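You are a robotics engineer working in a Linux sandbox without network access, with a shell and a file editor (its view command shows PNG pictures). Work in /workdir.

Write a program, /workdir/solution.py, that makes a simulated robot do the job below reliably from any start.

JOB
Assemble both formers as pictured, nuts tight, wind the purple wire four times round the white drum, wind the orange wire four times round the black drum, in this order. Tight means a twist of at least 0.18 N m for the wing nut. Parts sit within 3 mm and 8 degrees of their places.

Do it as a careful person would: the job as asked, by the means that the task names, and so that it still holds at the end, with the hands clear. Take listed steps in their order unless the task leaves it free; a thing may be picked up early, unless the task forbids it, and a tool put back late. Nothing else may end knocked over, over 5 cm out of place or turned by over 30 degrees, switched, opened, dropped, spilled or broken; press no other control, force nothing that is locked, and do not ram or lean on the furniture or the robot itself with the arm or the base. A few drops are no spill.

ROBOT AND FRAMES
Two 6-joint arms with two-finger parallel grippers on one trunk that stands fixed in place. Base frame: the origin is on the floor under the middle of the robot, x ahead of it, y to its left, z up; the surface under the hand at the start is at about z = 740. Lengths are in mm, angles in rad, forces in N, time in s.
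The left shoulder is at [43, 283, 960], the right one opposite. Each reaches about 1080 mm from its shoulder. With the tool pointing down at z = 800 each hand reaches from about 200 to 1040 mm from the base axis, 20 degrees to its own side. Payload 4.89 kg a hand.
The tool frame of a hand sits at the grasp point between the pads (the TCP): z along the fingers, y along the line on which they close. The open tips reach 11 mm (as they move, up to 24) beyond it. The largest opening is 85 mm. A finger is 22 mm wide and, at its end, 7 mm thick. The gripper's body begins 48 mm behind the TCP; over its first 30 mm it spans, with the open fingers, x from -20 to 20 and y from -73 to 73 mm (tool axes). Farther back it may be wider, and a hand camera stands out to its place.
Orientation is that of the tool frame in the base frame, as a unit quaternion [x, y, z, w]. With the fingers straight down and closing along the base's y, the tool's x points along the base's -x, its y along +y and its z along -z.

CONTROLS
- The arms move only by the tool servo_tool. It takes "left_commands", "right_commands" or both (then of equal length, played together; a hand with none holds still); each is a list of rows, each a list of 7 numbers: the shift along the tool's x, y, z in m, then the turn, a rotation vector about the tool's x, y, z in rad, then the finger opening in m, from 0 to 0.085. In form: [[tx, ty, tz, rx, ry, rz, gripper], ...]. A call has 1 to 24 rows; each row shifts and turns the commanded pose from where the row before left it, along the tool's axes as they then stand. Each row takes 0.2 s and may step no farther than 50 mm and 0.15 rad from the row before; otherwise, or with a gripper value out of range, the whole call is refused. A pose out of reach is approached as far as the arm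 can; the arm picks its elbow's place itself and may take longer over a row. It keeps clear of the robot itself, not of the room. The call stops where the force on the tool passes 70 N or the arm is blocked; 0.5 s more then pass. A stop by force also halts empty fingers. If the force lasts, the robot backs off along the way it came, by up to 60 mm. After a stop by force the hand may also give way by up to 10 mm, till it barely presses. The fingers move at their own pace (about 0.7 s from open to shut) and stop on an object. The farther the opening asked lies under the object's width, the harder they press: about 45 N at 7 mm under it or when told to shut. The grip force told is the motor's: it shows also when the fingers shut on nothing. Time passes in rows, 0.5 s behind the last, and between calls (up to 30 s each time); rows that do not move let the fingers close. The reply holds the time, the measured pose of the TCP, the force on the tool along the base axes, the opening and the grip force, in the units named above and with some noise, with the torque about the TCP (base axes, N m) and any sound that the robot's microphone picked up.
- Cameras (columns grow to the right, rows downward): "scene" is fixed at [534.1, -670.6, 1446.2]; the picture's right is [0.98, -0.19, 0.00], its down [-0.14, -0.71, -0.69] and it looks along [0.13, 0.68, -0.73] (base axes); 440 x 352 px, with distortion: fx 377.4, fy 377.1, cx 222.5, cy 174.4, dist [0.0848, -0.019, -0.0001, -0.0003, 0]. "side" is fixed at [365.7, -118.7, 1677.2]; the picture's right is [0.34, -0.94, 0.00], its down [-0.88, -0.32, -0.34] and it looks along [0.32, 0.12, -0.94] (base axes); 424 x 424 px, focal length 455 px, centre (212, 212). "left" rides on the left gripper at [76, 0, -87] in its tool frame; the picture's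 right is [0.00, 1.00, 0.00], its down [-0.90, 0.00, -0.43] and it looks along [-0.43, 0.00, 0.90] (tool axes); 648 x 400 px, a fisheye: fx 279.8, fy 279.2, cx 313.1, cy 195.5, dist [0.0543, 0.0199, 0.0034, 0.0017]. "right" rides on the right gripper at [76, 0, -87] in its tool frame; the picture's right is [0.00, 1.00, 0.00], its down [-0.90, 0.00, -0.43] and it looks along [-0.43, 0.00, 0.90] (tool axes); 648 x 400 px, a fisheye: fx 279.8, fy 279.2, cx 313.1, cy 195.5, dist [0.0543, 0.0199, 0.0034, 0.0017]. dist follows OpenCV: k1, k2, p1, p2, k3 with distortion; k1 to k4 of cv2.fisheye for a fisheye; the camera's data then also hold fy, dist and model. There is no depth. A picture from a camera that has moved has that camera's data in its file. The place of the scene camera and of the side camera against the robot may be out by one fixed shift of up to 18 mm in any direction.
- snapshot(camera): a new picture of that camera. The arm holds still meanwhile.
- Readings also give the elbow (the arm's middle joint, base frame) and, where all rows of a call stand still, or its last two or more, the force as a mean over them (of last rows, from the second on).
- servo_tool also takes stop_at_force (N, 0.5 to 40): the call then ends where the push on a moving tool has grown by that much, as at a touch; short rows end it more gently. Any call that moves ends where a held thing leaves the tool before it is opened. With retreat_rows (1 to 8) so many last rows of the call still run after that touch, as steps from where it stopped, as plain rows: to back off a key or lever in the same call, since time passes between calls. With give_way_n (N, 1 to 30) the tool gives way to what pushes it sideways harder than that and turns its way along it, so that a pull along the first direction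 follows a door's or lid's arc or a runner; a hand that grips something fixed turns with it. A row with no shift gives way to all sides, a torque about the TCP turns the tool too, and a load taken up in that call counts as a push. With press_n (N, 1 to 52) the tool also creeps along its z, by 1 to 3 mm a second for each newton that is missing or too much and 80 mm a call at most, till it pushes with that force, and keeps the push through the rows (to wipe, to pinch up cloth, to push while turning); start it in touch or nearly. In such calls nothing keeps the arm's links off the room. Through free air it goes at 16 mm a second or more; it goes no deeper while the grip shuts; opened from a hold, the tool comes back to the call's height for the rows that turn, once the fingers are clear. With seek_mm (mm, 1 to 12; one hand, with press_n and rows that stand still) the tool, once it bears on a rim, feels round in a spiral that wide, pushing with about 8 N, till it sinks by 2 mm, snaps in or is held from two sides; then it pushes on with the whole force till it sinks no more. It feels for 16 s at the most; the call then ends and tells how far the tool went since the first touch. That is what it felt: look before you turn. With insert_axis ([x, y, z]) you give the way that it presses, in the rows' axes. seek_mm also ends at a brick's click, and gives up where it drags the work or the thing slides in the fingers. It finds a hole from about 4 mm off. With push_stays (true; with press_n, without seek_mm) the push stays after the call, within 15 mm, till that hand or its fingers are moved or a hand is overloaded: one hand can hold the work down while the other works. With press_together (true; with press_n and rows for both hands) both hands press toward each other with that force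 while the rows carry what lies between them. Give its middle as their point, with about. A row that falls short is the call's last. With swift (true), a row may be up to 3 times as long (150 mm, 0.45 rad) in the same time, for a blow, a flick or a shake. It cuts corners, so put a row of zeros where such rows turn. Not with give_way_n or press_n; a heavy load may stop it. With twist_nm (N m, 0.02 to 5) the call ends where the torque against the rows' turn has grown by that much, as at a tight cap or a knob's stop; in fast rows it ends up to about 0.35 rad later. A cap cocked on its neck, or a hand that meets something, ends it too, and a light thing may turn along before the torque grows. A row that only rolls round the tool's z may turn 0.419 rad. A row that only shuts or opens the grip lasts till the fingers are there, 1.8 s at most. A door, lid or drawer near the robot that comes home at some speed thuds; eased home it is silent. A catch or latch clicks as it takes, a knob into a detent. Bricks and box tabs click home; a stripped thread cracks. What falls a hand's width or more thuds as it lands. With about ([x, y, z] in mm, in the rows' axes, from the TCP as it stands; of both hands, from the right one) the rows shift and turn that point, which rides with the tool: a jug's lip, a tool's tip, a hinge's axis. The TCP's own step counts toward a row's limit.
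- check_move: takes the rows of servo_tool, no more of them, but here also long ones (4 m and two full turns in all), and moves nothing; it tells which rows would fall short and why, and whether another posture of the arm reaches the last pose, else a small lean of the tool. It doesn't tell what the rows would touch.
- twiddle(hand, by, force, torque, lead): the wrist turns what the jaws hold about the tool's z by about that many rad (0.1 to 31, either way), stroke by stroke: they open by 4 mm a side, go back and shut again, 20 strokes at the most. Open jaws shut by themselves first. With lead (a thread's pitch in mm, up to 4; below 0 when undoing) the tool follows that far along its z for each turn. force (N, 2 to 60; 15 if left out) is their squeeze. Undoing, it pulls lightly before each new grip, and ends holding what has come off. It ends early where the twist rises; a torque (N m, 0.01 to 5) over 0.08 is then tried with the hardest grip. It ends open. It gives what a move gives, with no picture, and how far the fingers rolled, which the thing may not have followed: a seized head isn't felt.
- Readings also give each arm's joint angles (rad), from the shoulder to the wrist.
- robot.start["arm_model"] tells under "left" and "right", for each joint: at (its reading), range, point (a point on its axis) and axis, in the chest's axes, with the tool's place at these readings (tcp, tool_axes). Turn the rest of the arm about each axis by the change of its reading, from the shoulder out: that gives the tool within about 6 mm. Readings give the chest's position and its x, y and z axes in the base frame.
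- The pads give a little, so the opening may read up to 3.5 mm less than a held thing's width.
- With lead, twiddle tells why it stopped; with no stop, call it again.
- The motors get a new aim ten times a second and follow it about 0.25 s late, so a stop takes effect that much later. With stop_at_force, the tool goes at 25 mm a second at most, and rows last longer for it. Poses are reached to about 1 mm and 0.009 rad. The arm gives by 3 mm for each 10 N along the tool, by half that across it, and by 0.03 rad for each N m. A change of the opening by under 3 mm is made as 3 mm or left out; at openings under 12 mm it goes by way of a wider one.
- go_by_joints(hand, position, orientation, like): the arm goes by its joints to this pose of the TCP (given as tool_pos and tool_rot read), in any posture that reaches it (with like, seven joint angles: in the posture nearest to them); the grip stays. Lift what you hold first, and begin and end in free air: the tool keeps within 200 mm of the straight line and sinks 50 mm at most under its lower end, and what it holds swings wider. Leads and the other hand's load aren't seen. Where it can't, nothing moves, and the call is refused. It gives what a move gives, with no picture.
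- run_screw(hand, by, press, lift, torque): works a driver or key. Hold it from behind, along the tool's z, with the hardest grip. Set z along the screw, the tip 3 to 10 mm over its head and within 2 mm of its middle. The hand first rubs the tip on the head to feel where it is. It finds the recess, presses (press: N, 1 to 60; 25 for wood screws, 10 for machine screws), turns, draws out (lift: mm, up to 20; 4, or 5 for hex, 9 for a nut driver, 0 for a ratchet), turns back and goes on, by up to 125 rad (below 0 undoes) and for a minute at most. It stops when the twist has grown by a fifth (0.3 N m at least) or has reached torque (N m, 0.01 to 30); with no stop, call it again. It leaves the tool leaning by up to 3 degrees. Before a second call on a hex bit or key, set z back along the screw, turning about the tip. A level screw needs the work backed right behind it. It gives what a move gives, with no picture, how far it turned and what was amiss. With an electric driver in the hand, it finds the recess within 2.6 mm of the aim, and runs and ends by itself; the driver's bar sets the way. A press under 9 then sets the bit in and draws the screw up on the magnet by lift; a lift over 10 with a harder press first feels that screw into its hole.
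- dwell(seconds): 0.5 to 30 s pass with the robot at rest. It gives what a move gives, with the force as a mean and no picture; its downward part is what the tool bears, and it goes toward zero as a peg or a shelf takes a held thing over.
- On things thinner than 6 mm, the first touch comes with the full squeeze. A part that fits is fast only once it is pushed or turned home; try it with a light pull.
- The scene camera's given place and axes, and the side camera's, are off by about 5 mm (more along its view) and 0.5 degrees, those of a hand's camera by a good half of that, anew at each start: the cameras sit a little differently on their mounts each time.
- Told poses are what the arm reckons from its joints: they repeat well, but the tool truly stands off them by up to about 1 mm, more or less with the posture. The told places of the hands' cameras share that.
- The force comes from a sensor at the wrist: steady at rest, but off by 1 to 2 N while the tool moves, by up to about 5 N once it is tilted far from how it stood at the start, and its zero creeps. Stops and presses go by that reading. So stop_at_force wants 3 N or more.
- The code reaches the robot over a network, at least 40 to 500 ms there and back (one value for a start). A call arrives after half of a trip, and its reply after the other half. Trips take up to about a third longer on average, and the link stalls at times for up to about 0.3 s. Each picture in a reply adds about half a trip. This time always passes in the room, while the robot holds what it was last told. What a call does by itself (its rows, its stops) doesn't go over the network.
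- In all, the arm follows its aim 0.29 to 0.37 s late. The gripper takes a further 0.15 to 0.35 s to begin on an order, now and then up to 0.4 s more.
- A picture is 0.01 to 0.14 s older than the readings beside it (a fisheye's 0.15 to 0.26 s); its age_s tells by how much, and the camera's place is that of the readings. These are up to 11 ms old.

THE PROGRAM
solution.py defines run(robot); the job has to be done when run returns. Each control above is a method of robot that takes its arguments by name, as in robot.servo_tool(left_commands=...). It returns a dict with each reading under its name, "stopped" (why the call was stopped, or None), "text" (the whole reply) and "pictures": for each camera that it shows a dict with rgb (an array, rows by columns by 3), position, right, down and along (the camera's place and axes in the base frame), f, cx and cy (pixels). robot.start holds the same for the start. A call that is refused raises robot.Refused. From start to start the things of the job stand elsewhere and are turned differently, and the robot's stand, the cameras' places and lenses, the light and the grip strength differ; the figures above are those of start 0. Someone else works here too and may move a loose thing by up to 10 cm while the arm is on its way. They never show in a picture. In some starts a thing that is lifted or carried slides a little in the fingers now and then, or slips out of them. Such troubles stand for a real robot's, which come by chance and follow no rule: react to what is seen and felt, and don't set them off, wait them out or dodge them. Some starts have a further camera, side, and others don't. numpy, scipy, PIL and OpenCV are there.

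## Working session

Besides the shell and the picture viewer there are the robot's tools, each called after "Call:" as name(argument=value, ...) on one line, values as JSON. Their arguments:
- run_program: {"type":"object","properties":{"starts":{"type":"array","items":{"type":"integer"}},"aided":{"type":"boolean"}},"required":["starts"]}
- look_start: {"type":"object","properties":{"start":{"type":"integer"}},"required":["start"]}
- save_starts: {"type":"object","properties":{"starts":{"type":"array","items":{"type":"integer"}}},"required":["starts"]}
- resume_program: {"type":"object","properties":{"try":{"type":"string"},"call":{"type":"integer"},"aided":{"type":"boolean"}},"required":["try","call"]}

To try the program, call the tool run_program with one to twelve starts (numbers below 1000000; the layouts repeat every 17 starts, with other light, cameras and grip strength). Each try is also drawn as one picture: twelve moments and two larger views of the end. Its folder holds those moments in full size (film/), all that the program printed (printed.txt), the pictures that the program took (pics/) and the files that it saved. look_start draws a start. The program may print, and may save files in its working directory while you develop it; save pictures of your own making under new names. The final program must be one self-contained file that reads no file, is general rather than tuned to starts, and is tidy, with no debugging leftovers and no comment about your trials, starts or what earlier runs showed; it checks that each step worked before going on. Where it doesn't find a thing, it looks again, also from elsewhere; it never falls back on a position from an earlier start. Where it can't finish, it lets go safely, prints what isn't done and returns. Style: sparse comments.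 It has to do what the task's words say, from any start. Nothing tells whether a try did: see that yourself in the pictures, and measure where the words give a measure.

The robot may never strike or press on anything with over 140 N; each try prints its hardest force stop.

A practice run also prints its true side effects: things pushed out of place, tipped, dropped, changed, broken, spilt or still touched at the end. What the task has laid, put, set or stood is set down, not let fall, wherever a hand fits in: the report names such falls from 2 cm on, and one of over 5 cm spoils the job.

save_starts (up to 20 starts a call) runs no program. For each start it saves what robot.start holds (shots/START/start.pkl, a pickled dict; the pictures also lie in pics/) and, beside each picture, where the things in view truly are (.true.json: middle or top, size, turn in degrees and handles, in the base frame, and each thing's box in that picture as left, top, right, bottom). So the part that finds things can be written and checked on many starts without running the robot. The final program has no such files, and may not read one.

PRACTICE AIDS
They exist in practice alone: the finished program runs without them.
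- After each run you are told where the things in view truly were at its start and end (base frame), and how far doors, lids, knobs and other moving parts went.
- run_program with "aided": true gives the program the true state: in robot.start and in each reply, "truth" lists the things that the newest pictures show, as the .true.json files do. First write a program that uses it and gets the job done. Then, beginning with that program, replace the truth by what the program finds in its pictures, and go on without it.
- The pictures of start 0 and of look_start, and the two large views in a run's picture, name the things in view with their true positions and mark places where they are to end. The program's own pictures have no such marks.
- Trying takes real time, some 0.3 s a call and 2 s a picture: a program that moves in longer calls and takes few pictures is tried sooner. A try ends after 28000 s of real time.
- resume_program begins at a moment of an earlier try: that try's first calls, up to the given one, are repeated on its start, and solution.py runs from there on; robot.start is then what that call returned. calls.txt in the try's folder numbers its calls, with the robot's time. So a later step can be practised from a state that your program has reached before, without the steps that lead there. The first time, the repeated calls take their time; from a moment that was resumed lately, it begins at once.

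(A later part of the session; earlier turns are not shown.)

View /workdir/v/c1.png

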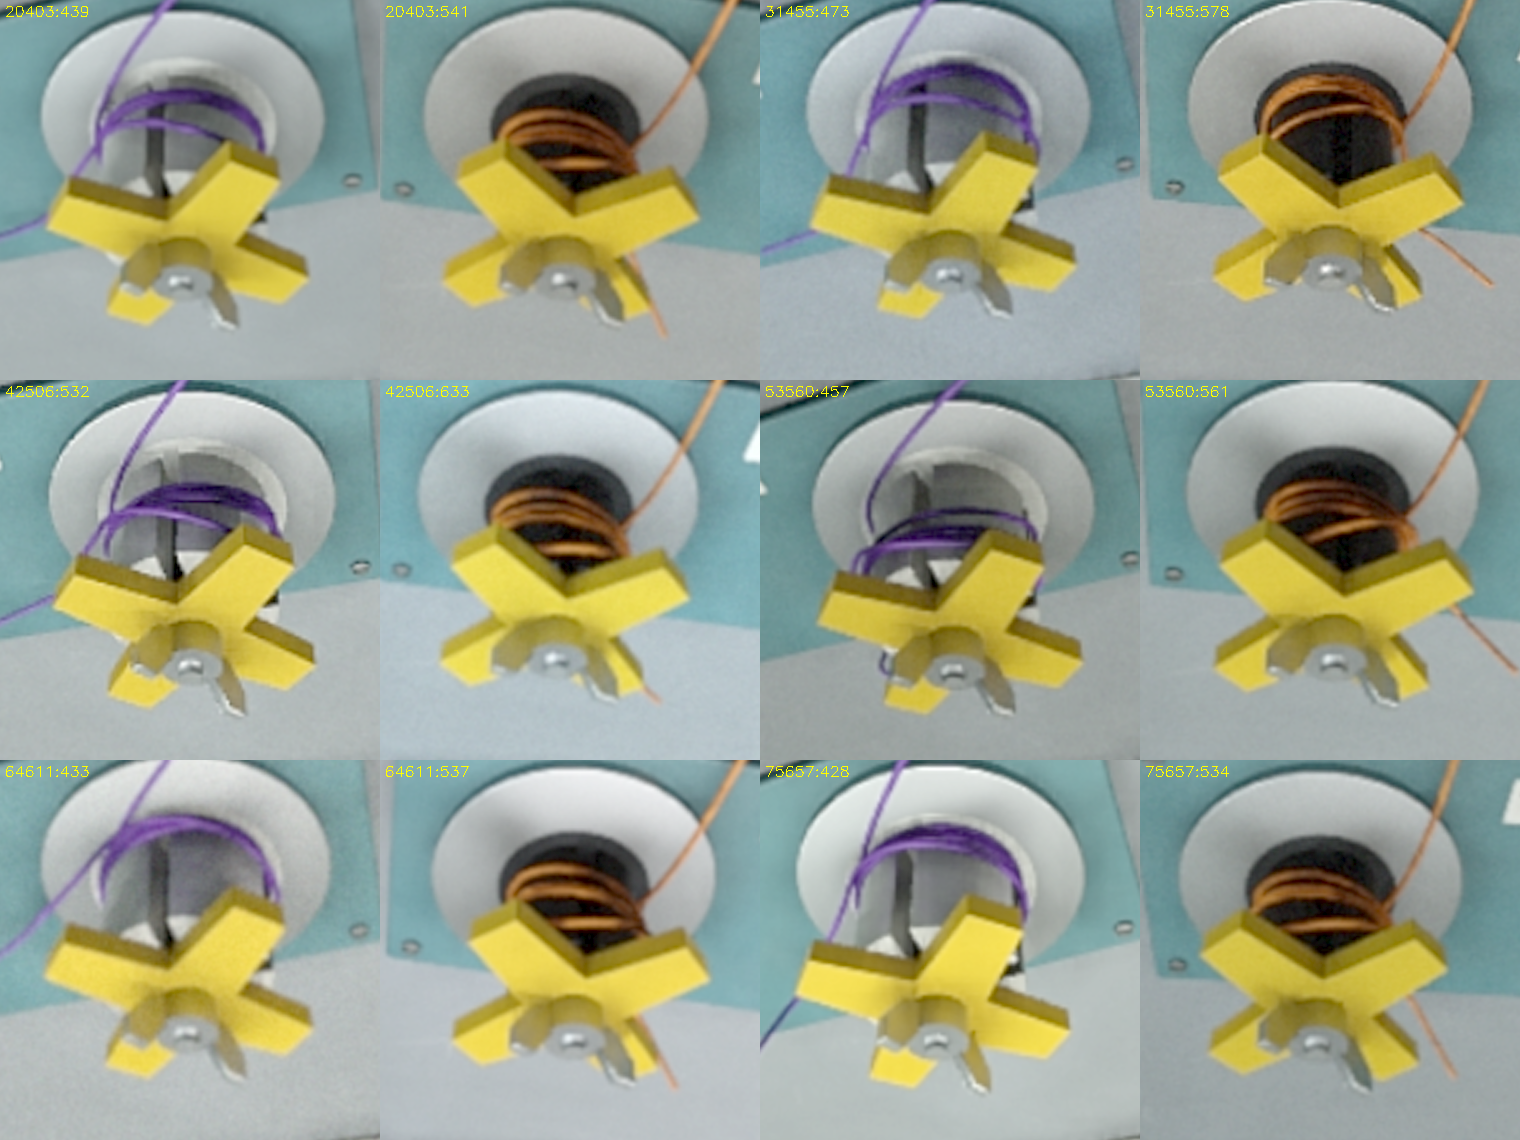

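View /workdir/v/c2.png

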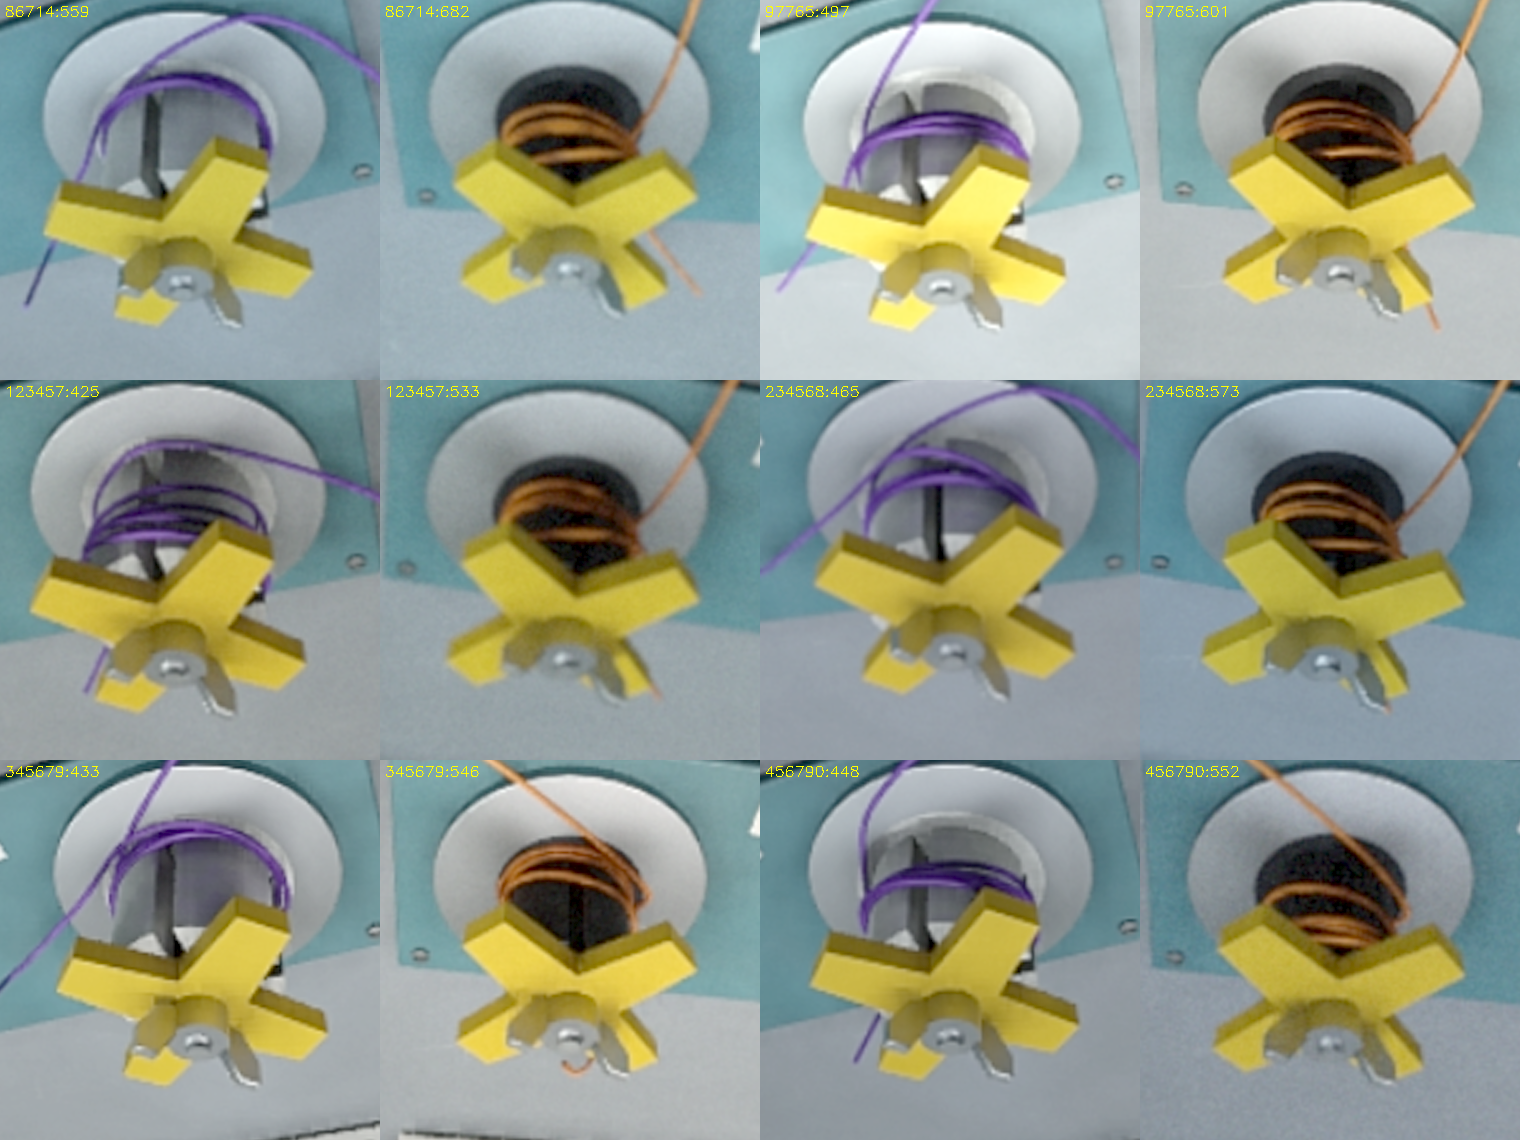

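```bash
cd /workdir && cat runs/059_*/printed.txt runs/060_*/printed.txt | sort | uniq -c; echo "tries with slips: $(grep -l slipped runs/059_*/printed.txt runs/060_*/printed.txt | wc -l)"; for r in 040_start48 046_start110 046_start114 054_start234; do echo "== $r"; grep -v "^Not done" runs/$r/printed.txt | cut -c1-170 | uniq -c | tail -5; done; cmp solution.py runs/060_start456790/solution.py && python -c "import solution; print(solution.run)"; awk 'length>120' solution.py | wc -l
```

```text
      2 Trying again: the black drum was not gripped well
      2 Trying again: the nut was not gripped well
      1 Trying again: the white drum is not where it was
      1 Trying again: the white drum was not gripped well
      3 Trying again: what the left hand held slipped out
      4 Trying again: what the right hand held slipped out
tries with slips: 5
== 040_start48
      1 Trying again: the right hand was stopped: stopped in row 10 (right hand): the force on the tool passed its limit at 115 N (the readings are from after the stop); the comm
      1 Trying again: the right hand was stopped: stopped in row 14 (right hand): the force on the tool passed its limit at 82 N (the readings are from after the stop); the comma
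      1 Trying again: the right hand was stopped: stopped in row 11 (right hand): the force on the tool passed its limit at 75 N (the readings are from after the stop); the comma
      1 Stopped: the orange wire could not be taken up
      1 ended at 1171 s
== 046_start110
      1 Trying again: the star was not gripped well
      1 Trying again: no hand can take the star
     12 Trying again: no star was found
      1 Stopped: the star could not be put on the small former
      1 ended at 885 s
== 046_start114
      1 Stopped: the orange wire does not slide round the drum
      1 ended at 1196 s
== 054_start234
      1 Trying again: what the right hand held slipped out
     13 Trying again: no star was found
      1 Stopped: the star could not be put on the small former
      1 ended at 931 s
<function run at 0x7fe7304add00>
0
```

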